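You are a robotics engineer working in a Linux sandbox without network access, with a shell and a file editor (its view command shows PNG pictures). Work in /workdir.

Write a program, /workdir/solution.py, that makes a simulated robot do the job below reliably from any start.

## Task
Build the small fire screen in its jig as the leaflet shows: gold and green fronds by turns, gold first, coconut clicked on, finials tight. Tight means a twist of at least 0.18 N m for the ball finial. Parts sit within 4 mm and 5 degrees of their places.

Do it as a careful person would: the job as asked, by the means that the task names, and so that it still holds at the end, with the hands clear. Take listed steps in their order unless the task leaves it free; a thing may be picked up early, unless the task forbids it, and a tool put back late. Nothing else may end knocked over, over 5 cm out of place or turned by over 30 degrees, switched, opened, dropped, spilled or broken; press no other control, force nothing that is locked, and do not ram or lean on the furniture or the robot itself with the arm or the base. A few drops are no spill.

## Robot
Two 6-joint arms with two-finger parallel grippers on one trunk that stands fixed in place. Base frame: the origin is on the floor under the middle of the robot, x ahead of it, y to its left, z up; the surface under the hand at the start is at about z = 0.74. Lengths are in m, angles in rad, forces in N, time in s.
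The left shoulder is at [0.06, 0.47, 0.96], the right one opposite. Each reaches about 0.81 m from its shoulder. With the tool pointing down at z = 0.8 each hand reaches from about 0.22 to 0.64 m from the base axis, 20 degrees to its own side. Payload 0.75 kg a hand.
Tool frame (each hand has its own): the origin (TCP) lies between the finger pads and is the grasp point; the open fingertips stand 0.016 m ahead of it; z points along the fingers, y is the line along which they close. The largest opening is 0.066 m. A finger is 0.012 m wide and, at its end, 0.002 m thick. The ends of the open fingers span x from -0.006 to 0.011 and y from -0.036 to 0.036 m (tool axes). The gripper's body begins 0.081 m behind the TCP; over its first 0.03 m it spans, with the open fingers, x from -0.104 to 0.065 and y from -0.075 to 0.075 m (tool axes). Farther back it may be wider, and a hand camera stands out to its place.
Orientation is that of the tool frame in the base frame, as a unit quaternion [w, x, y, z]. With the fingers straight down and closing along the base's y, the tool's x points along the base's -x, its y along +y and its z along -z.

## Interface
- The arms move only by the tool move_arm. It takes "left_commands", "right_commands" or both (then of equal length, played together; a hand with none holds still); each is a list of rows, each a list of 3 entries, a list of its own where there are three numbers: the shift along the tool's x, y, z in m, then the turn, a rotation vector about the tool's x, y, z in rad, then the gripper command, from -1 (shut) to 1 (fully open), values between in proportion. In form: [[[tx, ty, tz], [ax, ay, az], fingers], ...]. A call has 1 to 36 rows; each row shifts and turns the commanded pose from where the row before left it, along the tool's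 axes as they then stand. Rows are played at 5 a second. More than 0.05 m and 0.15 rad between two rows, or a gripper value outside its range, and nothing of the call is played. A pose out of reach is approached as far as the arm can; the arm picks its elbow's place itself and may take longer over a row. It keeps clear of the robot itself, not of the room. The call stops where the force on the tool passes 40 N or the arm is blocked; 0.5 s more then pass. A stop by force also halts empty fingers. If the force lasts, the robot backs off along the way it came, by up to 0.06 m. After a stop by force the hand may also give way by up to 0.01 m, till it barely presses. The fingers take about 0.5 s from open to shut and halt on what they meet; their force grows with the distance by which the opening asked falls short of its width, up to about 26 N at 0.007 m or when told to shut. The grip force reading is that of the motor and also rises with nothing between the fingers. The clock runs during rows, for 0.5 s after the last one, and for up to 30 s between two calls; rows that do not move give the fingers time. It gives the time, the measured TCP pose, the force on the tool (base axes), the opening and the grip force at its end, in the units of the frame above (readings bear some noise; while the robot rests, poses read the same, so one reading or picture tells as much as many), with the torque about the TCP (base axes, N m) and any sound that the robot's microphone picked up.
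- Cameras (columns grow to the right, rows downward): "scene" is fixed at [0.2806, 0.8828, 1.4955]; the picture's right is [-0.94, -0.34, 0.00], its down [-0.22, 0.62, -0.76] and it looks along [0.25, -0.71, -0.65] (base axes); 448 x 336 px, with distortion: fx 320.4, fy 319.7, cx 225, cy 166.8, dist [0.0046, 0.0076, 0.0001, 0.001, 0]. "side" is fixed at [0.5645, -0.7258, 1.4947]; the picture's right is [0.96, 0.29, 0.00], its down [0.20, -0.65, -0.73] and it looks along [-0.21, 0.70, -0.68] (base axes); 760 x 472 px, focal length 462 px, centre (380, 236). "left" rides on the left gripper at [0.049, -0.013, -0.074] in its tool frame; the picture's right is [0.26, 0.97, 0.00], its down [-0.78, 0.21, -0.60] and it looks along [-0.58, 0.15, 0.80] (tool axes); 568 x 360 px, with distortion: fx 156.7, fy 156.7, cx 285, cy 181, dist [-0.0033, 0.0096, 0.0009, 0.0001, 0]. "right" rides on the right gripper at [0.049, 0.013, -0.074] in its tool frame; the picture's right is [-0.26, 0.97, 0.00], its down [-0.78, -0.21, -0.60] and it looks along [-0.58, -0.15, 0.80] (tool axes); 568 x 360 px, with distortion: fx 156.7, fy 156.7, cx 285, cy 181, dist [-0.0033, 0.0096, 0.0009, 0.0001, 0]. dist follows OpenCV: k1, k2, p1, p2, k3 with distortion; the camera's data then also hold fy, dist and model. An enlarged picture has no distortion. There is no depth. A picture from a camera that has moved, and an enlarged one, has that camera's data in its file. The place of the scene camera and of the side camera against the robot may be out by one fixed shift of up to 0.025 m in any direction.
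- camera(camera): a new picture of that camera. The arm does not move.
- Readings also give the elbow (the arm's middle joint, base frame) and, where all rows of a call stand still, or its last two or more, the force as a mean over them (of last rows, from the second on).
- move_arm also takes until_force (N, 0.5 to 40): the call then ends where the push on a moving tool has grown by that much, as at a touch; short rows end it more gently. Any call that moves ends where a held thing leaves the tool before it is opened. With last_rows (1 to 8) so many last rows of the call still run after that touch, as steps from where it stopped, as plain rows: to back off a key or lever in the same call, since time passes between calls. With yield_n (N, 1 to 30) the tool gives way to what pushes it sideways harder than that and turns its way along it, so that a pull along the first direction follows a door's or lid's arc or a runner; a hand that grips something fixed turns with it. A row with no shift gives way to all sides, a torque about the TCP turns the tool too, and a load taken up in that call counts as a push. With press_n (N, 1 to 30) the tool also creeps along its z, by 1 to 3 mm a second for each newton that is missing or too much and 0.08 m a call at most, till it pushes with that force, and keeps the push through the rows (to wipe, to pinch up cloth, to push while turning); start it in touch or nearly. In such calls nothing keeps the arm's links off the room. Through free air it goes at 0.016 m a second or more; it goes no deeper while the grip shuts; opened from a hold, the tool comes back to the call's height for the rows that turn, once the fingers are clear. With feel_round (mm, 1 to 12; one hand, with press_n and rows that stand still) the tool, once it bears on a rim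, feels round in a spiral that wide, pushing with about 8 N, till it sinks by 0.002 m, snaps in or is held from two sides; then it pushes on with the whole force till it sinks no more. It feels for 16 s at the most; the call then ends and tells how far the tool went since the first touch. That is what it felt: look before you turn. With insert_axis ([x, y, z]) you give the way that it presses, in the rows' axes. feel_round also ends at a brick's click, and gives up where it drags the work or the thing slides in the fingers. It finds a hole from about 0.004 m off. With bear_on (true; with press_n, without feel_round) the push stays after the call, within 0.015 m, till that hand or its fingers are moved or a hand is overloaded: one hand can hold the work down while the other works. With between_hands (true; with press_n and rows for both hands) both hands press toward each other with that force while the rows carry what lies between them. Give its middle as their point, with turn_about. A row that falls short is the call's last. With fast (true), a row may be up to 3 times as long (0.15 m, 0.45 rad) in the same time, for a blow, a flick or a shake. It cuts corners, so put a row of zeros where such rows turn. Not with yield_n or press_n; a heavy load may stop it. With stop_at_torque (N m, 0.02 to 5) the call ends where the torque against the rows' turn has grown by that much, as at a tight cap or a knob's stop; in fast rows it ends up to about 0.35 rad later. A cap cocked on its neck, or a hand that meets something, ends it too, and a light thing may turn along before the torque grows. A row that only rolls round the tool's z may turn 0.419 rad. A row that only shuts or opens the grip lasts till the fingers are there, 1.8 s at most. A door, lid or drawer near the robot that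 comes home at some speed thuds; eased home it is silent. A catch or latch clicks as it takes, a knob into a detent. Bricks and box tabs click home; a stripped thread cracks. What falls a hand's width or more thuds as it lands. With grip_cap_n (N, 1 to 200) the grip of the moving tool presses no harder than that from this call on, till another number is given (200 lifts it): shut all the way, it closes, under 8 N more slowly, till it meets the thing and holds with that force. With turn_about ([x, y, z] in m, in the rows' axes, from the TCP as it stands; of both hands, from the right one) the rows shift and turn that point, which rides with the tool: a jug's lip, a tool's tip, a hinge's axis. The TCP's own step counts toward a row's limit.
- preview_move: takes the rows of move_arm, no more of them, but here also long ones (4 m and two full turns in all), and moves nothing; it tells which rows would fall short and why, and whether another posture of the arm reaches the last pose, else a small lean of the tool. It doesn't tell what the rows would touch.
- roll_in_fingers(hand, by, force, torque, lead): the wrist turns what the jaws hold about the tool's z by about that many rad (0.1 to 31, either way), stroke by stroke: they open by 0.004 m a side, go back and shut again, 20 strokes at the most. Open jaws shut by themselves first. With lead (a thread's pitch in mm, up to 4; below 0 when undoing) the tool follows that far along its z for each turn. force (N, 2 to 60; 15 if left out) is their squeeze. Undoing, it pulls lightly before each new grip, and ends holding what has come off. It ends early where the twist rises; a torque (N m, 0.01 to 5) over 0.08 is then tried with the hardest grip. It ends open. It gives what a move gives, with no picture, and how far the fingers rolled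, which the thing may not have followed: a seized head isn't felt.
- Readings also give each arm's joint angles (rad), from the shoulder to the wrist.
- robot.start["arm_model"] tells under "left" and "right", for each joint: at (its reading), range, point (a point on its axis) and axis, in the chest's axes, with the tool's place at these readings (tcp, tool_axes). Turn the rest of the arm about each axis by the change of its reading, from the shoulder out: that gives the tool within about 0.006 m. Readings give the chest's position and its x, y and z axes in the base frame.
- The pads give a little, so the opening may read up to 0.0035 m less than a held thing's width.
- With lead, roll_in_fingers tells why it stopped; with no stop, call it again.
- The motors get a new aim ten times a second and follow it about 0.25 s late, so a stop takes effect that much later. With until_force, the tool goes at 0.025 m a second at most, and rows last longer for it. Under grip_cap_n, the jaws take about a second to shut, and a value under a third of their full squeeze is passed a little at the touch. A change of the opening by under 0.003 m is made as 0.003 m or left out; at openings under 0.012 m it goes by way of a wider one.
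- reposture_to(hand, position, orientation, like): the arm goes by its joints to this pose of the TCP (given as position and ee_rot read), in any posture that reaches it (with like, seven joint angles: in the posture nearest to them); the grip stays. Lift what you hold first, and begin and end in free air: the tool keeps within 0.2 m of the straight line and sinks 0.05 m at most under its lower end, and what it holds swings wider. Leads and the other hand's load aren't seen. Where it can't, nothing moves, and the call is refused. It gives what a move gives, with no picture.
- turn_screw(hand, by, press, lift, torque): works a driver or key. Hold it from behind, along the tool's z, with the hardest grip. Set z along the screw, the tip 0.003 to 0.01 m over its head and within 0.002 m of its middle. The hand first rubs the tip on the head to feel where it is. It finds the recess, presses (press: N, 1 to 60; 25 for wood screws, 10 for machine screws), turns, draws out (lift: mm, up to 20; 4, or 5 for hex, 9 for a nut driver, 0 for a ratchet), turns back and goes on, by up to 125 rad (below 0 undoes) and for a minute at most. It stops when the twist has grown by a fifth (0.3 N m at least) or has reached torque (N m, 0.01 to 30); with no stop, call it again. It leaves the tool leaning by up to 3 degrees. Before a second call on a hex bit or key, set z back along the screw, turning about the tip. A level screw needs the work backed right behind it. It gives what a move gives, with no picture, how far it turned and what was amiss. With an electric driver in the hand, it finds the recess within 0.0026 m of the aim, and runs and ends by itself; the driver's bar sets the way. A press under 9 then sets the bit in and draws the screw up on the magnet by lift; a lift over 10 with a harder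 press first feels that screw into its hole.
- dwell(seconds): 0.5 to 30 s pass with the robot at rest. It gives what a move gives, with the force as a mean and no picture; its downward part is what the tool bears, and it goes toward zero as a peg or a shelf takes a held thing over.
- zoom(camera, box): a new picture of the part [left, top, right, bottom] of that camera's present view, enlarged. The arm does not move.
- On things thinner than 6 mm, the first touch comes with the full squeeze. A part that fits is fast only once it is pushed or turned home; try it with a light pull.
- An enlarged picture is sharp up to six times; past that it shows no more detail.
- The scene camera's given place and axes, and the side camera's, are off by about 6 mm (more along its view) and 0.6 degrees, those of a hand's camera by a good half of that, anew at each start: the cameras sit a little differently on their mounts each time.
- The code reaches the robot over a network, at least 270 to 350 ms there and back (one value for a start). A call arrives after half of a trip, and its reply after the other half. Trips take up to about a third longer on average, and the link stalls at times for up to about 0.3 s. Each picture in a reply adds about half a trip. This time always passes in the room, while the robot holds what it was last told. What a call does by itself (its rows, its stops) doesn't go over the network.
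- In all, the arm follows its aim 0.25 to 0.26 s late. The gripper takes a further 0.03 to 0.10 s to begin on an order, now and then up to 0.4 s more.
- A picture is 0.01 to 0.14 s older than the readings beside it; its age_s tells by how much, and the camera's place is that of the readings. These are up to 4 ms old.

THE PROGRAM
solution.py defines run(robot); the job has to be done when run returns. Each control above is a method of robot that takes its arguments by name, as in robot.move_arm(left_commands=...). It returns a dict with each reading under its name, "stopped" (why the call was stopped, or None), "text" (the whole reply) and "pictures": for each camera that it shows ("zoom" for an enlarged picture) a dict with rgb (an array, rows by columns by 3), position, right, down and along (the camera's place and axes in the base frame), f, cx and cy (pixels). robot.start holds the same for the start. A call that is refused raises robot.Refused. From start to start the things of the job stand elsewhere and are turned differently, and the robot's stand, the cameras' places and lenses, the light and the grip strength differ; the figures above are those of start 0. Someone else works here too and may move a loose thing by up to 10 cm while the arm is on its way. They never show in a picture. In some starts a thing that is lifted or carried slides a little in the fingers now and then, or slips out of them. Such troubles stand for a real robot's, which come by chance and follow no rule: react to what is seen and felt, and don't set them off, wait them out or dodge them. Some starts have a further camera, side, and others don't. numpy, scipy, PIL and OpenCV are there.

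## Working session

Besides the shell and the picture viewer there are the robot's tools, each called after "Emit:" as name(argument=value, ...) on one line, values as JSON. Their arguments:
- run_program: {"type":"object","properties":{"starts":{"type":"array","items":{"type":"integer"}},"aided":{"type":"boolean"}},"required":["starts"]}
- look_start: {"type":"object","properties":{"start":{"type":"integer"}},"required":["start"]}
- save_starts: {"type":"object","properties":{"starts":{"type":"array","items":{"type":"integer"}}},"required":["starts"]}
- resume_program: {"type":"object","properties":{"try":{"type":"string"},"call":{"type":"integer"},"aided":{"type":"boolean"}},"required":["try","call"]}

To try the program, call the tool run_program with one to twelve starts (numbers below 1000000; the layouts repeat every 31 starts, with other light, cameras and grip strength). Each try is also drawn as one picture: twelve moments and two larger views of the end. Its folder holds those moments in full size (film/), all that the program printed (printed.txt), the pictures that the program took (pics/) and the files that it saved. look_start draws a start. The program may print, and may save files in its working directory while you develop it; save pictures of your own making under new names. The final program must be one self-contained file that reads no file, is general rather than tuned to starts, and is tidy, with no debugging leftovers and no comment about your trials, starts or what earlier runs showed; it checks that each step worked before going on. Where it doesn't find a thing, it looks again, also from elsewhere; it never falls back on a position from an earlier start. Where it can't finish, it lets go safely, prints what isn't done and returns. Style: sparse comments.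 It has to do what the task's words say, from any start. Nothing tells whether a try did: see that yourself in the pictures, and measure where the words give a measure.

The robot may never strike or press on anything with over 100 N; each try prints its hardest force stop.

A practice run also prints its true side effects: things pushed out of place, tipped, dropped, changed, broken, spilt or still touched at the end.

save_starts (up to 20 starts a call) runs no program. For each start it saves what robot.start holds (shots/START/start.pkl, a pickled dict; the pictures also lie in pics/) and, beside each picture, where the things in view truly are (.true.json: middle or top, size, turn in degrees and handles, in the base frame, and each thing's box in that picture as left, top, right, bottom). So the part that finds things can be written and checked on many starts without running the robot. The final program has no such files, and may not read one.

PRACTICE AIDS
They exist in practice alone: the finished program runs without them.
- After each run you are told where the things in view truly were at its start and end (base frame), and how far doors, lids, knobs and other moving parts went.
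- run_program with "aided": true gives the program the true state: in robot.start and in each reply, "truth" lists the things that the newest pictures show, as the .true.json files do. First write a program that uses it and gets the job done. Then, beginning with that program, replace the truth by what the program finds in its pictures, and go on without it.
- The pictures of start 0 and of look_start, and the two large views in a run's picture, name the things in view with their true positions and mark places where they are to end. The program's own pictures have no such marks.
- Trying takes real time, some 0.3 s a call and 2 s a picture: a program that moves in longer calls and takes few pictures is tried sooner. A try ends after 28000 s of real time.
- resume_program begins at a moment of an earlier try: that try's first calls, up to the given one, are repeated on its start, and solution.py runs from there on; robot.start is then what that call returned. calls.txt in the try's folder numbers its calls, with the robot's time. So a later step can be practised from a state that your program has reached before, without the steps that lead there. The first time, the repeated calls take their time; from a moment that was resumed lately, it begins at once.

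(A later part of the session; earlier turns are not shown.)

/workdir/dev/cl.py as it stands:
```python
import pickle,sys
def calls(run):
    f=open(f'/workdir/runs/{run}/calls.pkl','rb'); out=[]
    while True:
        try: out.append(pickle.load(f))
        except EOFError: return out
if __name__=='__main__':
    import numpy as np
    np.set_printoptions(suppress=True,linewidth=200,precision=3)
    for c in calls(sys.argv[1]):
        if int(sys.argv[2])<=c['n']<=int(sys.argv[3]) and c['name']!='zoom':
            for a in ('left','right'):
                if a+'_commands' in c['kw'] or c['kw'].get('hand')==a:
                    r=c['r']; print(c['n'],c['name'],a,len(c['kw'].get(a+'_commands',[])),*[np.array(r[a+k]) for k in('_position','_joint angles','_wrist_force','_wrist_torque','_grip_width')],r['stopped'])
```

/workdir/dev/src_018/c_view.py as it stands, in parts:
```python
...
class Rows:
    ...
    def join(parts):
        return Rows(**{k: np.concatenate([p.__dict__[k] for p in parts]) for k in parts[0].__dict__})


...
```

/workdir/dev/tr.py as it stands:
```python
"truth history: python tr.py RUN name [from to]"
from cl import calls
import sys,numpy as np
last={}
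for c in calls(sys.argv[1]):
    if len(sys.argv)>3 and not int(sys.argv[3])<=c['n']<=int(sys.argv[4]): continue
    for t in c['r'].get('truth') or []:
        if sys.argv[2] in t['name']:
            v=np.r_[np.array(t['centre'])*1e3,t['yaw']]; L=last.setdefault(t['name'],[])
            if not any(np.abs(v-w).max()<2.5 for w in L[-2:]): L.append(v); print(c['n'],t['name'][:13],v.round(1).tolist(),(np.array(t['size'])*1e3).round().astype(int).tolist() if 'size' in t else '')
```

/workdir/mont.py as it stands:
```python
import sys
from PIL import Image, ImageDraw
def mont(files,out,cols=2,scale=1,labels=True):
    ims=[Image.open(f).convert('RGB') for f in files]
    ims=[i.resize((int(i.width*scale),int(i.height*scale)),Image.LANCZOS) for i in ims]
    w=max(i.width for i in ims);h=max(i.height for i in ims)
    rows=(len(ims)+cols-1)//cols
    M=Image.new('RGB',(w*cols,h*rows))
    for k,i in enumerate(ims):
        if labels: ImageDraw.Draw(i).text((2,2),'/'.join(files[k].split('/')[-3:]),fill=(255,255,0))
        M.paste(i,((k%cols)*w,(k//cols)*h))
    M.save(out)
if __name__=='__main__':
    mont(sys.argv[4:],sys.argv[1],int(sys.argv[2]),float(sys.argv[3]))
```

```bash
cd /workdir/dev; cat > t.py <<'E'
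import sys,re
from cl import calls
for run in sys.argv[1:]:
    run=run.replace('_','_start'); out=[]; L={}; on=None
    for l in open(f'/workdir/runs/{run}/log.txt'):
        m=re.match(r'\[(\d+) [^\]]*\]\s+(\S+) (\S+)',l)
        if m and m[2] in('glide','travel','grip','straighten','TROUBLE','====='): L.setdefault(int(m[1]),[]).append(m[2][:2]+(m[3][:2] if m[2]=='glide' and m[3]!='0.0' else ''))
        if '===== panel' in l and not on: on=int(m[1])
    last=None
    for c in calls(run):
        t=c['r'].get('truth')
        if not t or not on or c['n']<on: continue
        g=lambda n:next((x for x in t if n in x['name']),None); r,p=g('plain'),g('panel'); s=g('arched')
        if not p or not s: continue
        x0=s['centre'][0]; near=r and r['centre'][2]>1.02 and abs(r['centre'][0]-x0)<.03
        v=(f"h{r['centre'][2]*1e3-1026:.0f},{(r['centre'][0]-x0)*1e3:.0f}/" if near else '')+f"{(p['centre'][0]-x0)*2e3:.0f}"
        tag=','.join(x for x in L.get(c['n'],[]) if x!='gl')
        if v!=last or 'TR' in tag or 'st' in tag or 'gr' in tag: out.append(f"{c['n']}{tag}:{v}")
        last=v
        if near and r['centre'][2]<1.0265: break
    print(run[-3:],' '.join(out if len(out)<90 else out[:50]+['...']+out[-40:]))
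E
python t.py 018_{124,126,127,129,130,134,135,139,145,152} | cut -c1-1800
```

```text
124 634==:-4 645gr:-4 650tr:h44,-10/-4 652:h43,-10/-4 654:h35,-6/-4 657:h33,-4/-4 658:h40,-2/-4 659:h33,-5/-4 660gl0:h27,-5/-4 661gl0:h19,-4/-4 662gl0:h17,-4/-6 663:h17,-3/-6 664:h17,-4/-6 669gl0:h14,-4/-6 670:h14,-5/-6 672gl-3:h7,-4/-6 673:h7,-5/-6 676gl-3:h2,-3/-4 678:h2,-4/-6 680:h3,-4/-6 681gl-5:h1,-4/-4 684:h1,-4/-6 685:h1,-3/-4 697gr:h1,-3/-4 706:h0,-3/-4
126 634==:-8 647gr:-8 651tr:h37,-9/-8 655:h32,-2/-8 657:h33,-2/-8 658:h34,-3/-8 659gl0:h27,-2/-8 660gl0:h20,-2/-8 661gl0:h19,-2/-8 662:h18,-1/-8 663:h17,-1/-8 664:h18,-1/-8 668gl0:h14,-5/-10 671:h13,-6/-10 672gl-3:h11,-5/-10 673gl-5:h12,-4/-8 674:h12,-5/-14 677gl-8:h11,-4/-12 678:h12,-5/-12 679:h12,-5/-14 680:h13,-5/-14 681:h11,-4/-12 684TR:h11,-4/-12 688st:h11,-4/-12 694:h11,-3/-10 695:h12,-2/-6 697:h11,-2/-8 701st:h11,-2/-8 708:h12,0/-4 710:h11,-3/-10 718gr:h11,-3/-10 722gl3:h14,-4/-14 725:h11,-6/-14 726:h13,-7/-14 727:h15,-7/-14 728gl-3:h11,-7/-14 730gl-5:h12,-7/-10 731:h13,-7/-14 734gl-8:h12,-6/-10 735:h12,-8/-14 736:h13,-8/-14 738:h11,-2/-10 739:h11,-4/-12 741TR:h11,-4/-12 745st:h11,-4/-12 755:h11,-3/-10 756:h12,-2/-6 758:h11,-3/-10 762st:h11,-3/-10 769:h11,-2/-10 770:h12,-1/-6 772:h11,-2/-10 780gr:h11,-3/-10 782:h11,-3/-12 784gl3:h20,-7/-14 786:h21,-7/-14 787:h15,-7/-14 788:h14,-7/-14 789:h14,-8/-14 790gl-3:h13,-7/-14 791gl-5:h11,-7/-12 792:h11,-7/-14 799:h11,-5/-12 800:h11,-3/-12 802TR:h11,-3/-12 806st:h11,-3/-12 815:h11,-2/-10 816:h12,-1/-6 818:h11,-2/-10 822st:h11,-2/-10 828:h11,-1/-10 829:h12,-1/-6 830:h11,0/-4 831:h8,-2/-4 832TR:h0,-2/-2
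127 668==,st:-8 676:-4 677:-14 681st:-14 687:6 688:-8 689:-4 690:-14 694st:-14 700:6 701:-8 702:-4 703:-14 709gr:-14 714tr:h42,-9/-14 715:h42,-8/-14 719:h35,-4/-14 722gl0:h26,-5/-14 723gl0:h16,-4/-14 724:h15,-4/-14 730gl0:h14,-6/-12 731:h15,-6/-12 733:h17,-8/-16 734:h14,-7/-14 735gl-3:h11,-8/-14 736gl-3:h11,-7/-14 737gl-5:h12,-5/-8 738:h11,-7/-14 739:h11,-7/-16 741gl-8:h12,-6/-12 742:h11,-7/-14 745gl-3:h11,-5/-10 746gl-5:h11,-6/-12 747:h11,-8/-12 750gl-8:h11,-6/-10 751:h11,-8/-12 754TR:h11,-6/-12 761tr:h11,-5/-12 765gr:h11,-4/-10 769gl3:h14,-6/-12 771:h15,-6/-12 772:h14,-6/-12 773:h14,-7/-14 776gl-5:h10,-7/-14 777gl-3:h10,-8/-14 778gl-5:h11,-8/-12 779:h10,-8/-14 782gl-3:h11,-7/-10 783gl-5:h11,-7/-12 784:h10,-7/-12 787gl-8:h11,-7/-10 788:h10,-8/-12 791:h0,-3/-4
129 614==,st:-6 622:-2 623:-10 627st:-10 634:-6 635:-4 646gr:-4 650tr:h40,-10/-4 654:h34,-2/-4 657gl0:h27,-2/-4 658gl0:h19,-3/-14 659:h19,-2/-14 660:h20,-1/-14 665gl0:h15,-6/-14 667:h15,-5/-14 668:h12,-7/-14 670:h13,-8/-14 671gl-3:h11,-8/-14 672gl-5:h11,-5/-8 673:h13,-8/-14 676gl-8:h11,-7/-12 677:h12,-8/-14 680:h10,-6/-14 681:h10,-5/-12 683TR:h10,-5/-12 687st:h10,-5/-12 695:h10,-3/-10 696:h10,-2/-8 697:h10,-1/-6 698:h10,-3/-10 702st:h10,-3/-10 709:h10,-3/-8 711:h10,-3/-10 717gr:h10,-3/-10 720:h10,-2/-10 721gl3:h18,-5/-12 723:h18,-5/-14 724:h12,-7/-14 725:h14,-7/-14 727gl-3:h10,-7/-14 728gl-3:h10,-8/-14 729gl-5:h11,-4/-8 730:h11,-7/-14 733gl-3:h11,-5/-10 734gl-5:h11,-6/-12 735:h11,-8/-14 738gl-8:h11,-6/-10 739:h11,-8/-14 742:h10,-5/-12 743:h10,-4/-12 ... 1636st:h10,-5/-14 1644:h10,-3/-10 1645:h10,-2/-8 1647:h10,-3/-10 1651st:h10,-3/-10 1658:h10,-1/-6 1659:h10,-2/-8 1660:h10,-2/-10 1666gr:h10,-4/-10 1667gl2:h50,-6/-14 1672:h36,-3/-14 1673:h36,-4/-14 1675:h35,-5/-14 1676gl0:h29,-4/-14 1677gl0:h20,-3/-14 1678gl0:h16,-5/-14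 1679:h15,-5/-14 1682gl3:h27,-7/-14 1683gl3:h32,-6/-14 1684gl3:h42,-7/-14 1685gl3:h46,-6/-14 1686:h38,-7/-14 1689:h35,-3/-14 1690:h38,-4/-14 1691gl0:h29,-4/-14 1692gl0:h20,-4/-14 1693gl0:h17,-4/-14 1694:h16,-6/-14 1699:h16,-5/-14 1700gl0:h15,-8/-18 1705:h12,-9/-18 1706gl-3:h10,-9/-16 1708:h10,-10/-16 1710gl-5:h11,-8/-12 1711:h13,-10/-14 1714gl-8:h11,-9/-12 1715:h12,-10/-12 1716:h11,-10/-12 1718gl-3:h1,-8/-8 1722:h0,-7/-8
130 756==:-4 767gr:-4 771tr:h39,-9/-4 775:h39,-4/-4 777:h40,-4/-4 778:h32,-3/-4 779:h38,-3/-4 780gl0:h27,-2/-4 781gl0:h17,-3/-4 782:h16,-3/-4 787:h17,-3/-4 788gl0:h13,-3/-4 790:h14,-3/-4 791gl-3:h6,-4/-4 795gl-3:h1,-4/-4 797:h1,-3/-2 800:h0,-3/-4
134 641==:-4 654gr:-4 659tr:h40,-11/-4 662:h40,-10/-4 663:h38,-3/-4 666gl0:h21,-3/-4 667gl0:h13,-2/-4 668:h11,-2/-4 670:h11,-3/-4 674gl3:h17,-3/-4 675:h17,-4/-4 677:h11,-4/-4 678:h11,-5/-4 679:h12,-4/-4 680gl-3:h10,-4/-4 681gl-5:h10,-3/-4 682:h10,-4/-4 683:h10,-4/-6 685gl-3:h3,-2/-4 686gl-3:h3,-3/-4 687gl-5:h2,-3/-4 691gl-8:h1,-3/-4 695:h0,-3/-4
135 655==,st:-4 676gr:-4 681tr:h41,-10/-4 682:h41,-9/-4 685:h42,-6/-4 686:h43,-6/-4 688:h32,-2/-4 689:h31,-3/-4 690:h35,-3/-4 691gl0:h27,-2/-4 692gl0:h19,-2/-4 697:h20,-2/-4 699gl0:h16,-4/-4 702:h14,-4/-4 703gl-3:h11,-4/-4 704gl-5:h11,-1/-4 705:h11,-3/-4 708gl-3:h7,-3/-4 710gl-5:h6,-2/-4 711:h6,-3/-4 714gl-8:h4,-1/-2 715:h4,-2/-4 718:h0,-3/-4
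139 603==,st:-4 611:-2 612:-6 625gr:-6 629tr:h40,-9/-6 633:h40,-4/-6 636:h37,-3/-6 637gl0:h24,-3/-6 638gl0:h13,-2/-6 639:h12,-4/-6 646:h12,-5/-6 648:h10,-4/-6 649:h11,-4/-8 650:h15,-5/-8 651gl-3:h1,-5/-6 652:h1,-3/-4 655gl-3:h0,-3/-4
145 533==,st:0 556TR:0 572gr:0 576:h62,-15/0 577tr:h39,-6/0 581:h34,0/0 584:h33,0/0 585:h34,1/0 586:h34,0/0 587gl0:h28,0/0 588gl0:h21,1/0 589gl0:h22,0/0 590gl-5:h15,-1/0 593:h16,-1/0 598:h16,-2/0 600:h14,0/0 601gl-3:h6,1/0 602:h6,2/0 603:h7,2/0 605gl-3:h0,1/2
152 749==:-4 760gr:-4 764tr:h39,-8/-4 765:h40,-8/-4 766:h40,-7/-4 768:h32,-2/-4 769:h31,-2/-4 771:h33,-1/-4 772:h37,-2/-4 773gl0:h27,-1/-4 774gl0:h19,-1/-4 775:h18,-1/-4 781gl0:h13,-3/-4 784gl-3:h9,-4/-4 785gl-3:h7,-3/-2 786gl-3:h6,-4/-2 787:h6,-3/-2 789:h5,-2/-2 790gl-3:h0,-1/-2
```

```bash
cd /workdir; cat src/j_sight.py
```

```text
# ---------------------------------------------------------------- looking

class Sight:
    """Takes pictures and keeps the scene in step with them."""

    def __init__(self, robot, scene, motion):
        self.robot, self.scene, self.motion, self.arms = robot, scene, motion, motion.arms
        self.lenses, self.hands, self.doubted = {}, {arm.name: arm for arm in self.arms}, set()
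        for name, picture in robot.start['pictures'].items():
            slot = None if name in self.hands else scene.belief.add(camera_pose(picture), doubt(0.6, 14))
            self.lenses[name] = View(picture, name, Frame(scene.belief, None, slot), [])

    def frame(self, camera):
        return self.hands[camera].camera if camera in self.hands else self.lenses[camera].frame

    def robot_solids(self):
        return [solid for arm in self.arms for solid in arm.solids]

    def picture(self, camera, X=None):
        """A picture, enlarged to frame the points X if they are given."""
        lens, frame = self.lenses[camera], self.frame(camera)
        uv = np.array([(0, 0), lens.size]) if X is None else np.clip(lens.project(apply(inv(frame.pose), X)), 0, lens.size)
        half = np.clip((np.ptp(uv, axis=0) / lens.size).max() / 2, 1 / 12, 1 / 2) * lens.size
        middle = np.clip((uv.min(0) + uv.max(0)) / 2, half, lens.size - half)
        reply = self.robot.zoom(camera=camera, box=[int(round(v)) for v in (*(middle - half), *(middle + half))])
        view = View(reply['pictures']['zoom'], camera, frame, self.robot_solids())
        view.cast = lens.cast
        for arm in self.arms:
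            arm.pictured = True
        return view

    def visible(self, camera, body):
        """The share of a body that nothing else hides from a camera."""
        lens, C, X = self.lenses[camera], self.frame(camera).pose, apply(body.pose, body.dots)
        others = as_solids([b for b in self.scene.known() if b is not body] + self.robot_solids())
        clear = first_hits(others, C[:3, 3], unit(X - C[:3, 3]))[0] > norm(X - C[:3, 3])
        return np.mean(clear & lens.inside(lens.project(apply(inv(C), X))))

    def best_cameras(self, body):
        """The cameras that see a body, each next one adding the most to those before it."""
        gains, known, order = {}, 0.03 * np.eye(3), []
        for camera, lens in self.lenses.items():
            share, line = self.visible(camera, body), body.middle - self.frame(camera).pose[:3, 3]
            if share > 0.15:
                gains[camera] = share ** 2 * (np.eye(3) - np.outer(unit(line), unit(line))) / (1 + 400 * norm(line) / lens.f)
        while gains:
            order.append(max(gains, key=lambda c: np.linalg.det(known + gains[c])))
            known = known + gains.pop(order[-1])
        return order

    def close_ups(self, cameras, X, margin):
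        X = (X[:, None] + margin * np.concatenate([np.eye(3), -np.eye(3)])).reshape(-1, 3)
        return [self.picture(camera, X) for camera in cameras]

    def pivots(self, part):
        """Turns by which a part may have swung in the fingers, beginning with none."""
        axes = [axis for arm in self.arms if arm.held is part for axis in [EY] + [part.local[:3, 0]] * (not arm.grip.firm)]
        return [np.eye(4)] + [turn_about(a * DEG * axis, 8 * MM * EZ) for a in (15, -15, 35, -35, 60, -60) for axis in axes]

    def check(self, part, slack, count=2, hosts=(), around=(), starts=(np.eye(4),)):
        """Measures a part anew, which may have shifted by slack (degrees, mm); false if it is not seen there."""
        scene, bodies, cameras, views = self.scene, [part], self.best_cameras(part), []
        X = np.concatenate([apply(M, part.dots) for M in (part.pose, *around)])
        if isinstance(part.parent, Body):
            hosts = [*hosts, part.parent]
        elif not hosts:
            fixtures = [b for b in scene.known() if not isinstance(b, Part)]
            hosts = sorted(fixtures, key=lambda b: norm(b.middle - part.middle))[:2]
        for host in hosts:
            while isinstance(host, Body) and host not in bodies:
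                host.loosen(host.wobble)
                bodies, host = bodies + [host], host.parent
        bodies += [f for arm in self.arms for f in arm.fingers if norm(arm.tool.pose[:3, 3] - part.middle) < 0.2]
        state, trials, pivots = scene.belief.state(), [], self.pivots(part)

        def attempt(start, *widths):
            scene.belief.restore(state)
            scene.belief.values[part.slot] = start @ part.local
            for k in widths:
                part.loosen(k ** 2 * doubt(*slack, shift(*part.balance)))
                matches = scene.fit(views, bodies, 24 * k)
            show(scene, views, part, matches, state)  #dev
            share, length = matches[part]
            trials.append((share * (length > 80), scene.belief.state(), matches))
            return trials[-1][0] > 0.7

        views += self.close_ups(cameras[:count], X, 0.015)
        if not max(attempt(start, 1) for start in starts):
            views += self.close_ups(cameras[count:], X, 0.03)
            trials.clear()
            any(attempt(*start) for start in [(np.eye(4), 1)] + [(pivot, 4, 1) for pivot in pivots])
        share, outcome, matches = max(trials, key=lambda trial: trial[0])
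        scene.belief.restore(outcome if share > 0.55 else state)
        self.cast_doubt({b: m for b, m in matches.items() if b is not part})
        return share > 0.55

    def cast_doubt(self, matches):
        self.doubted |= {b for b, (share, length) in matches.items()
                         if isinstance(b, Body) and b.name not in ('jig', 'easel') and share < 0.42 and length > 300}

    def inspect(self, parts):
        """Looks over the whole of what is built."""
        X = np.concatenate([apply(part.pose, part.dots) for part in parts])
        for part in parts:
            part.loosen(9 * part.wobble)
        matches = self.scene.fit(self.close_ups(self.lenses, X, 0.02), [self.scene.jig, *parts])
        note('inspect', [round(float(m[0]), 2) for m in matches.values()])  #dev
        self.cast_doubt(matches)

    def tour(self, offset):
        """Pictures of the whole table from the hands' lookouts, shifted sideways by offset, and from the fixed cameras."""
        views = []
        for poses in zip(*[lookouts(arm.side) for arm in self.arms]):
            self.motion.sweep([arm.solve(shift(y=arm.side * offset) @ T, 1) for arm, T in zip(self.arms, poses)])
            views += [self.picture(camera) for camera in self.hands]
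        return views + [self.picture(camera) for camera in self.lenses if camera not in self.hands]

    def search(self, body, clues):
        """Looks closely at the places where the clues suggest that a loose thing lies."""
        scene, body.found = self.scene, False
        for M, _ in scene.guesses(body, clues):
            body.put(scene.ground, M, 0)
            views = self.close_ups(self.best_cameras(body)[:3], body.middle[None], body.shape.reach + 0.03)
            if views:
                scene.find(body, scene.clues(views), 0.65, 150, [M])
            if body.found:
                for c in clues:
                    c.add(as_solids([body]))
                return

    def areas(self, spots, radius):
        """Enlarged pictures of these stretches of the table, from each camera that faces them."""
        return [view for spot in spots for camera, lens in self.lenses.items()
                if lens.inside(lens.project(apply(inv(self.frame(camera).pose), spot)))
                for view in self.close_ups([camera], spot + radius * np.array([EX, EY, -EX, -EY]), 0.03)]

    def relocate(self, rack):
        """Finds a rack that may have been shifted."""
        state, rack.found = self.scene.belief.state(), False
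        self.search(rack, self.scene.clues(self.areas([np.append(rack.middle[:2], TABLE_Z)], 0.26)))
        if not rack.found:
            self.scene.belief.restore(state)
        rack.found = True

    def hunt(self, part, likely=()):
        """Seeks a lost part at the likely spots, then all over the table, then from other sides."""
        scene, part.found = self.scene, False
        table = apply(scene.jig.pose, [(x, y, 0) for x in (-0.17, 0.07) for y in (-0.5, -0.25, 0, 0.25, 0.5)])
        for stage in range(0 if likely else 1, 4):
            for arm in self.arms:
                if stage < 2 or arm.held:
                    self.motion.park(arm)
                else:
                    self.motion.travel(arm, lookouts(arm.side)[stage - 2])
            self.search(part, scene.clues(self.areas(table if stage else likely, max(0.14, part.shape.reach + 0.05))))
            if part.found:
                return
        raise Lost(f'the {part.name} cannot be found')

    def calibrate(self, views):
        """Takes each camera's colour cast from the table, and the hands' cameras' mounts from the fingers."""
        for camera, lens in self.lenses.items():
            own = [view for view in views if view.camera == camera]
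            lens.cast = colour_cast(np.concatenate([table_pixels(view) for view in own]))
            for view in own:
                view.cast = lens.cast
            for view in own[:3] if camera in self.hands else ():
                self.scene.fit([view], [f for f in view.robot if f.parent is view.frame.parent and f.shape in FINGERS])

    def find_fixtures(self):
        """Tours the table till jig and racks are found; returns the last tour's clues."""
        scene = self.scene
        fixtures = [b for b in scene.bodies if not isinstance(b, Part)]
        for offset in (0, 0.03, -0.03):
            views = self.tour(offset)
            self.calibrate(views)
            scene.register(views, fixtures[:2])
            clues = scene.clues(views)
            for body in fixtures:
                if not body.found:
                    scene.find(body, clues, 0.35 if body.name == 'easel' else 0.55, 500)
            if all(body.found or body.name == 'easel' for body in fixtures):
                break
        if not scene.jig.found:
            raise Lost('the jig cannot be found')
        return clues

    def survey(self):
        """Calibrates cameras and arms, and finds everything on the table."""
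        scene = self.scene
        self.motion.sweep([arm.q - (0, 0.25, 0, 0, 0, 0) for arm in self.arms], 1)
        clues = self.find_fixtures()
        state = scene.belief.state()
        matches = scene.fit([c.view for c in clues], scene.known(), shrink=0.1)
        scene.belief.restore(state)
        note('survey', {b.name: round(float(m[0]), 2) for b, m in matches.items()})  #dev
        parts = [b for b in scene.bodies if isinstance(b, Part)]
        for part in parts:
            part.found = part.known and matches[part][0] > 0.3
        for part in parts:
            if not part.found:
                self.search(part, clues)
        for part in parts:
            if not part.found:
                with suppress(Lost):
                    self.hunt(part)
```

```bash
cd /workdir; n=$(grep -m1 "TROUBLE the upright is not" runs/018_start131/log.txt | sed 's/\[\([0-9]*\) .*/\1/'); ./lr 018_start131 $((n-32)) $((n+22)) 190 | grep -v "^[0-9]* --" | cut -c1-190 | head -60; cd dev; python tr.py 018_start131 'copper up' $((n-40)) 700 | tail -12
```

```text
552 glide -22 [-0.8 1.5 -0.6] [0.4 0.1 -0.2] [-1.6 1.2 9.4] [-0.12 -0.04 -0.01] heard: snap
553 glide 0.0 [-1. 0.6 0.4] [0.1 0.4 0.] [-4.3 2.1 1.3] [0.07 -0.1 -0.02] 
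555 glide 0.0 [-0.9 0.3 -1.5] [0.1 0.1 0.1] [-4.9 2.8 -1.7] [0.03 -0.07 0.03] 
557 look coconut [ld] [-0.8 0.1 0.6] [-0.2 -0.2 0.8] coconut:0.94/942 trunk:0.52/133 socketed :0.67/1732 foot:0.95/506 jig:0.88/946 rising gr:0.76/832 upright g:0.78/1071 upright g:0.68/920
557 misfit [1.09 0.06 0.06] [-0.1 -0.1 1.1] [0.1 0. 0.3]
558 ===== coconut call 558
558 plan upright [7.33] ['hand over right at [0, 0, 180] tilt 35>43 lee 0.40 0.55 q4 0.6 1.2', 'fit left at [0, 0, 50] tilt 76>72 lee 0.41 0.66 q4 0.9 1.0']
558 plan upright [7.34] ['hand over right at [0, 0, 180] tilt 72>76 lee 0.57 0.69 q4 0.8 1.0', 'fit left at [0, 0, 90] tilt 90>84 lee 0.61 0.67 q4 0.8 1.2']
559 travel left 2 14 [0. 0.7 0.9] [-0. 0. -0.3] [-0.12 -1. 2.33 -0.54 1.14 0.69]
560 travel right 2 13 [-1.5 -3.6 1.8] [0.1 -0.1 0.1] [0.33 0.28 1.6 0.11 0.66 -0.3]
562 look upright [rd] [-0.8 -0. -0.4] [0.1 0.2 -0.8] upright:0.96/1684 foot rack:0.99/1317
563 glide 0.0 [0. 0.7 -0.5] [-0.1 -0.1 -0.1] [-2.4 -1.2 0.] [-0.05 0.07 0.05] 
564 grip upright 20.9 21.6
565 glide 2 [0.7 2.6 1.6] [0.1 -0.4 0.1] [0.9 0.2 -3.9] [0.05 -0.08 -0.02] 
567 look upright [rs] [-0. -1. 1.] [-0.6 0.4 -5.3] upright:0.91/1265 foot rack:0.95/577
568 travel right 2 17 [0.7 2.9 -2.] [-0. 0.1 -0.3] [1.05 -0.03 1.32 -0.31 1.17 -0.1]
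569 travel left 2 24 [-1.8 0.8 0.9] [0.1 -0.2 0.2] [-0.75 0.5 1.22 -1.37 0.99 -1.26]
571 look upright [rs] [-1.3 0.6 1.5] [0.3 0.1 -1.1] upright:0.89/1333 green rac:0.93/172 rail rack:0.68/304
572 glide 0.0 [0.5 0.5 0.2] [-0. 0. -0.1] [-3.4 3.1 -0.5] [-0.03 0.01 -0.1] 
573 grip upright 20.9 21.6
575 glide 0.0 [0.1 0.7 -1.2] [-0.2 0.1 0.2] [0.5 0.3 -1.2] [0.05 0. 0.04] 
576 travel right 2 13 [-0.7 -0. -1.7] [0. -0.2 -0.1] [0.07 -0.96 2.33 0.51 1.2 -0.88]
578 travel left 3 40 [0.4 1. -0.3] [-0.5 -0.1 0.1] [0.07 0.47 2.02 -1.8 1.02 -0.68]
581 look upright [dsl] [3.6 -3.3 -5.] [-1.5 0.6 -0.8] upright:0.11/1764 foot:0.93/112 jig:0.79/387
581 look upright [dsl] [1.9 2. -1.4] [1.5 1.3 1.4] upright:0.12/1748 foot:0.83/116 jig:0.79/377
581 look upright [dsl] [10.2 -10.5 4.8] [-2.4 -2.6 -2.3] upright:0.14/1777 foot:0.89/148 jig:0.76/430
581 look upright [dsl] [13.8 -7.1 1.7] [-3.8 -14.3 -7.6] upright:0.20/2020 foot:0.90/156 jig:0.77/399
581 look upright [dsl] [7.5 -8.1 3.] [6.7 0.4 -1.7] upright:0.14/1770 foot:0.91/140 jig:0.77/388
581 look upright [dsl] [16.9 -21.9 11.9] [-22.6 -22.9 5.4] upright:0.43/2026 foot:0.90/156 jig:0.90/398
581 look upright [dsl] [2.3 18.4 6.4] [28.8 4.2 -0.3] upright:0.13/1621 foot:0.78/128 jig:0.77/372
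581 look upright [dsl] [17. -24. 14.2] [-52.1 -34.7 -8.1] upright:0.71/413 foot:0.90/80 jig:0.78/593
582 glide 0.0 [-2.2 -1.4 -0.5] [0.2 -0.3 -0.5] [-1.3 0.1 1.1] [0.05 -0.04 -0.02] 
583 look upright [l] [-1.5 -0.4 0.2] [0.2 0.2 0.2] upright:0.07/176 foot:0.78/128 jig:0.91/934
583 look upright [l] [-1.5 -0.4 0.2] [0.2 0.2 0.2] upright:0.07/176 foot:0.78/128 jig:0.91/934
583 look upright [l] [-3. -0.6 1.] [0.1 1.2 1.1] upright:0.09/176 foot:0.72/128 jig:0.84/955
583 look upright [l] [8.3 -5.5 -1.6] [-10.2 -11.2 -1.7] upright:0.19/188 foot:0.73/132 jig:0.82/976
583 look upright [l] [-3.7 5.1 5.2] [11.8 7.8 0.2] upright:0.09/308 foot:0.66/140 jig:0.84/976
583 look upright [l] [15. -18.2 -0.1] [-27. -23.4 -0.9] upright:0.09/216 foot:0.78/108 jig:0.83/966
583 look upright [l] [-14.8 10.2 16.] [26.7 23.2 1.2] upright:0.31/528 foot:0.92/96 jig:0.94/367
583 look upright [l] [24.6 -28.6 6.1] [-46.6 -38.6 0.2] upright:0.05/248 foot:0.70/108 jig:0.82/976
583 look upright [l] [-19.2 12.6 30.2] [45.4 38.5 2.3] upright:0.10/496 foot:0.87/92 jig:0.87/914
583 misfit [28.5 2.17 0.38] [-2. -1. 28.5] [0.2 -0.3 -0.5]
584 glide 3 [1.9 -1.9 3.2] [-0.2 -0.4 0.3] [1.3 -1.2 -4.1] [-0.02 -0.09 0.02] 
584 TROUBLE the upright is not where it was expected
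584 TROUBLE no clear path for the left arm
584 TROUBLE no clear path for the left arm
584 TROUBLE no clear path for the left arm
584 TROUBLE no clear path for the left arm
584 TROUBLE no clear path for the left arm
584 TROUBLE no clear path for the left arm
584 TROUBLE no clear path for the left arm
584 TROUBLE no clear path for the left arm
584 TROUBLE no clear path for the left arm
584 TROUBLE no clear path for the left arm
584 TROUBLE no clear path for the left arm
584 TROUBLE no clear path for the left arm
584 TROUBLE no clear path for the left arm
584 TROUBLE no clear path for the left arm
584 TROUBLE no clear path for the left arm
584 TROUBLE no clear path for the left arm
572 copper uprigh [349.0, -98.0, 1141.0, -53.0] [22, 22, 235]
576 copper uprigh [350.0, -99.0, 1138.0, -54.0] [22, 22, 235]
576 copper uprigh [645.0, -319.0, 875.0, -84.0] [22, 22, 235]
577 copper uprigh [504.0, 326.0, 1000.0, 7.0] [22, 22, 235]
578 copper uprigh [503.0, 364.0, 946.0, 12.0] [22, 22, 235]
578 copper uprigh [645.0, -319.0, 875.0, -84.0] [22, 22, 235]
582 copper uprigh [543.0, 288.0, 957.0, 8.0] [22, 22, 235]
584 copper uprigh [547.0, 288.0, 967.0, 9.0] [22, 22, 235]
584 copper uprigh [645.0, -319.0, 875.0, -84.0] [22, 22, 235]
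585 copper uprigh [551.0, 282.0, 947.0, 10.0] [22, 22, 235]
587 copper uprigh [655.0, 210.0, 763.0, -131.0] [22, 22, 235]
587 copper uprigh [645.0, -319.0, 875.0, -84.0] [22, 22, 235]
```

```bash
cd /workdir; rm -f v/*; ls runs/018_start131/pics | grep -E "^0?5(79|80|81)" ; ls runs/018_start131 | grep look_0581; python mont.py v/a.png 3 0.7 runs/018_start131/pics/{579,580,581}_*.png; python dev/cl.py 018_start131 576 584 | cut -c1-200;  n=$(grep -m1 "TROUBLE the arching green" runs/018_start145/log.txt | sed 's/\[\([0-9]*\) .*/\1/'); ./lr 018_start145 $((n-14)) $((n+50)) 170 | grep -v "^[0-9]* --" | awk '{k=$1 $2; if(c[k]++<3) print}' | cut -c1-170 | head -50
```

```text
579_zoom.json
579_zoom.png
look_0581_92.jpg
look_0581_93.jpg
look_0581_94.jpg
look_0581_95.jpg
look_0581_96.jpg
look_0581_97.jpg
look_0581_98.jpg
look_0581_99.jpg
576 move_arm right 13 [ 0.238 -0.366  1.093] [ 0.065 -0.958  0.     2.335  0.513  1.204 -0.876] [ 1.7 -0.6  1.7] [-0.05 -0.07 -0.06] 0.066 None
577 move_arm left 36 [0.542 0.297 0.961] [0.017 0.38  0.    1.96  1.798 1.009 0.667] [-0.3  0.5 -0.1] [ 0.03 -0.01 -0.01] 0.0198 None
578 move_arm left 4 [0.537 0.338 0.901] [-0.07   0.473  0.     2.016  1.805  1.016  0.681] [ 0.4 -0.1 -0.4] [ 0.   -0.01  0.09] 0.0198 None
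582 move_arm left 13 [0.539 0.305 0.895] [0.281 0.469 0.    1.482 0.152 0.998 2.482] [-1.3  0.1  1.1] [ 0.05 -0.04 -0.02] 0.0198 None
584 move_arm left 3 [0.543 0.305 0.905] [0.279 0.468 0.    1.45  0.154 1.028 2.496] [ 1.3 -1.2 -4.1] [-0.02 -0.09  0.02] 0.0198 None
309 ===== arching gold frond call 309
309 plan arching green frond [35.3] ['hand over right at [8, -48, 4] tilt 15>96 lee 0.21 0.63 q4 1.3 1.2', 'fit left at [0, 0, 7] tilt 66>79 lee 0.56 0.42 q4 0.9 1.1']
310 travel left 2 16 [0.2 1.6 -0.] [0.1 0.2 -0.1] [-0.12 -0.98 2.33 -0.5 1.17 0.68]
311 travel right 3 22 [-4.6 2.5 -2.3] [-0.4 0.5 -0.2] [0.42 0.94 0.76 0.25 1.34 -1.31]
313 look arching green frond [rs] [0.2 0.5 0.5] [-0. 0.6 0.3] arching g:0.82/1245 green rac:0.87/2379
314 glide 0.0 [0.2 1.8 1.2] [-0.1 0. 0.4] [-5.2 -3.8 1.7] [-0.01 0.09 0.05] 
315 glide 0.0 [1.4 1.1 3.] [0. -0.5 0.1] [9.1 3.9 -0.9] [-0.05 0.06 0.01] 
316 glide 0.0 [-0.2 0.5 -0.1] [0.2 -0.2 0.2] [1.8 0.9 1.4] [-0.04 0.06 -0.01] 
317 grip arching green frond 5.6 5.0
318 glide 2 [-1.9 -3. -11.6] [-0.6 1.1 -0.] [3.7 1.9 -8.4] [0.05 -0.19 -0.01] 
320 look arching green frond [rs] [-4.5 -2.1 -1.2] [-5.7 0.3 2.] arching g:0.77/1232 green rac:0.41/2157
321 glide 0.0 [1. -2.3 0.8] [0.1 0.1 0.2] [-1.6 -2. 2.6] [-0.05 0.18 0.1] 
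323 glide 0.0 [0.7 -0.8 2.] [-0.1 -0.1 -0.2] [-0.9 0.2 -1.7] [0.05 -0.06 -0.03] 
323 TROUBLE the arching green frond sticks to the green rack
324 travel right 3 22 [1.3 -0.9 2.2] [0. -0.2 0.1] [0.15 -0.97 2.33 0.44 1.17 -0.74]
324 review green rack
331 find green rack [array([0.89, 6389.72])] [(1.8, [550, -130, 739]), (1.0, [550, -154, 740])]
332 plan arching green frond [116.36 137.48] ['hand over right at [9, -78, -9] tilt 4>43 lee 0.18 0.54 q4 1.4 0.7', 'fit left at [0, 0, 7] tilt 50>79 lee 0.78 0.42 q4 1.0
333 travel right 3 21 [-0.7 -2.5 -1.3] [-0.2 0.5 -0.3] [0.44 0.98 0.69 0.05 1.44 -1.18]
335 look arching green frond [rs] [-0. 0.4 0.2] [0.1 -0.3 -0.8] arching g:0.76/1328 green rac:0.88/1638
336 glide 0.0 [-0.7 0.1 -0.5] [0.1 -0.2 0.] [1.4 -0.2 2.3] [-0.04 0.11 0.04] 
337 grip arching green frond 4.4 5.0
338 glide 2 [-1.2 -2.9 -7.1] [-0.5 0.4 -0.3] [-5.5 -3.8 -3.8] [0.04 -0.08 0.03] 
340 look arching green frond [rs] [-4.9 -1.8 0.8] [-3.3 0.6 2.3] arching g:0.71/1080 green rac:0.52/1541
341 travel right 3 19 [36. -28.7 -42.5] [-5. 1.7 -3.4] [1.04 0.5 1.38 -0.53 0.65 0.08]
342 travel left 2 20 [0. 0.8 0.9] [-0. -0.4 -0.1] [-0.44 0.28 1.59 -1.03 1.13 -1.]
344 look arching green frond [lr] [2.8 -3.2 -3.3] [1.6 -4.4 -0.1] arching g:0.30/1737 rail rack:0.17/967 jig:0.91/524
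345 look arching green frond [lrd] [2.4 -2.8 -3.] [1. -3.6 -0.6] arching g:0.28/2135 rail rack:0.23/1418 jig:0.66/1209
345 look arching green frond [lrd] [8.7 -21.6 -28.6] [1.1 -3.1 -0.9] arching g:0.32/2011 rail rack:0.21/1429 jig:0.66/1205
345 look arching green frond [lrd] [24.7 -3.1 -20.8] [-1.7 -4.5 -11.9] arching g:0.27/2279 rail rack:0.18/1218 jig:0.65/1144
345 TROUBLE the arching green frond is not where it was expected
347 travel left 2 20 [-0.2 0.2 0.] [0.1 0.1 -0.1] [-0.13 -0.99 2.34 -0.49 1.16 0.67]
348 travel right 2 26 [-4.6 3. 2.1] [1.6 -0.4 1.4] [0.13 -0.99 2.34 0.48 1.18 -0.77]
348 review rail rack
355 find rail rack [array([0.97, 5997.93])] [(1.9, [396, 132, 739]), (1.4, [397, 233, 740])]
359 look arching green frond [sdr] [-1.9 3.9 -0.3] [1.3 3.3 7.] arching g:0.26/1882 foot rack:0.90/168 green rac:0.07/462
359 look arching green frond [sdr] [-2. 3.9 -0.1] [1.1 3.1 6.6] arching g:0.26/1881 foot rack:0.90/168 green rac:0.11/462
359 look arching green frond [sdr] [5.8 4.5 -18.2] [15. -2.5 10.6] arching g:0.35/2333 foot rack:0.93/168 green rac:0.10/454
359 TROUBLE the arching green frond is not seen in the fingers
360 review green rack
367 find green rack [array([0.87, 6022.98])] [(2.1, [491, -124, 739]), (-inf, [490, -120, 739])]
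371 look arching green frond [sdr] [-1.9 3. 2.2] [2.8 2.4 8.1] arching g:0.26/1893 green rac:0.87/426 foot rack:0.88/172
371 look arching green frond [sdr] [-2. 3. 2.1] [2.9 2.5 8.4] arching g:0.26/1879 green rac:0.86/426 foot rack:0.88/172
371 look arching green frond [sdr] [8. 3.6 -16.9] [15.6 -2.8 10.] arching g:0.36/2333 green rac:0.86/422 foot rack:0.93/172
371 TROUBLE the arching green frond is not seen in the fingersTraceback (most recent call last):
  File "/workdir/mont.py", line 14, in <module>
    mont(sys.argv[4:],sys.argv[1],int(sys.argv[2]),float(sys.argv[3]))
    ~~~~^^^^^^^^^^^^^^^^^^^^^^^^^^^^^^^^^^^^^^^^^^^^^^^^^^^^^^^^^^^^^^
  File "/workdir/mont.py", line 4, in mont
    ims=[Image.open(f).convert('RGB') for f in files]
         ~~~~~~~~~~^^^
    fp = builtins.open(filename, "rb")
FileNotFoundError: [Errno 2] No such file or directory: 'runs/018_start131/pics/580_*.png'
```

View /workdir/v/a.png

```text
The path /workdir/v/a.png does not exist. Please provide a valid path.
```

```bash
cd /workdir; python mont.py v/a.png 2 0.6 runs/018_start131/look_0581_92.jpg runs/018_start131/look_0581_99.jpg $(ls runs/018_start145/look_0340_*.jpg | head -1) $(ls runs/018_start145/look_0371_*.jpg | head -1); ls runs/018_start131/pics | tail -3; cd dev; python tr.py 018_start145 'arching green' 300 460 | tail -22
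```

```text
635_zoom.png
638_zoom.json
638_zoom.png
300 arching green [583.0, -173.0, 799.0, -90.0] [119, 23, 60]
318 arching green [580.0, -179.0, 814.0, -91.0] [119, 23, 60]
321 arching green [583.0, -176.0, 799.0, -89.0] [119, 23, 60]
337 arching green [580.0, -177.0, 799.0, -92.0] [119, 23, 60]
338 arching green [578.0, -181.0, 812.0, -91.0] [119, 23, 60]
341 arching green [443.0, 3.0, 914.0, 149.0] [119, 23, 60]
345 arching green [440.0, 5.0, 917.0, 150.0] [119, 23, 60]
346 arching green [395.0, 43.0, 945.0, 168.0] [119, 23, 60]
348 arching green [233.0, -344.0, 1053.0, -130.0] [119, 23, 60]
417 arching green [507.0, -24.0, 1076.0, 170.0] [119, 23, 60]
423 arching green [504.0, -18.0, 905.0, 169.0] [119, 23, 60]
424 arching green [514.0, -10.0, 779.0, 171.0] [119, 23, 60]
426 arching green [505.0, -30.0, 750.0, 179.0] [119, 23, 60]
```

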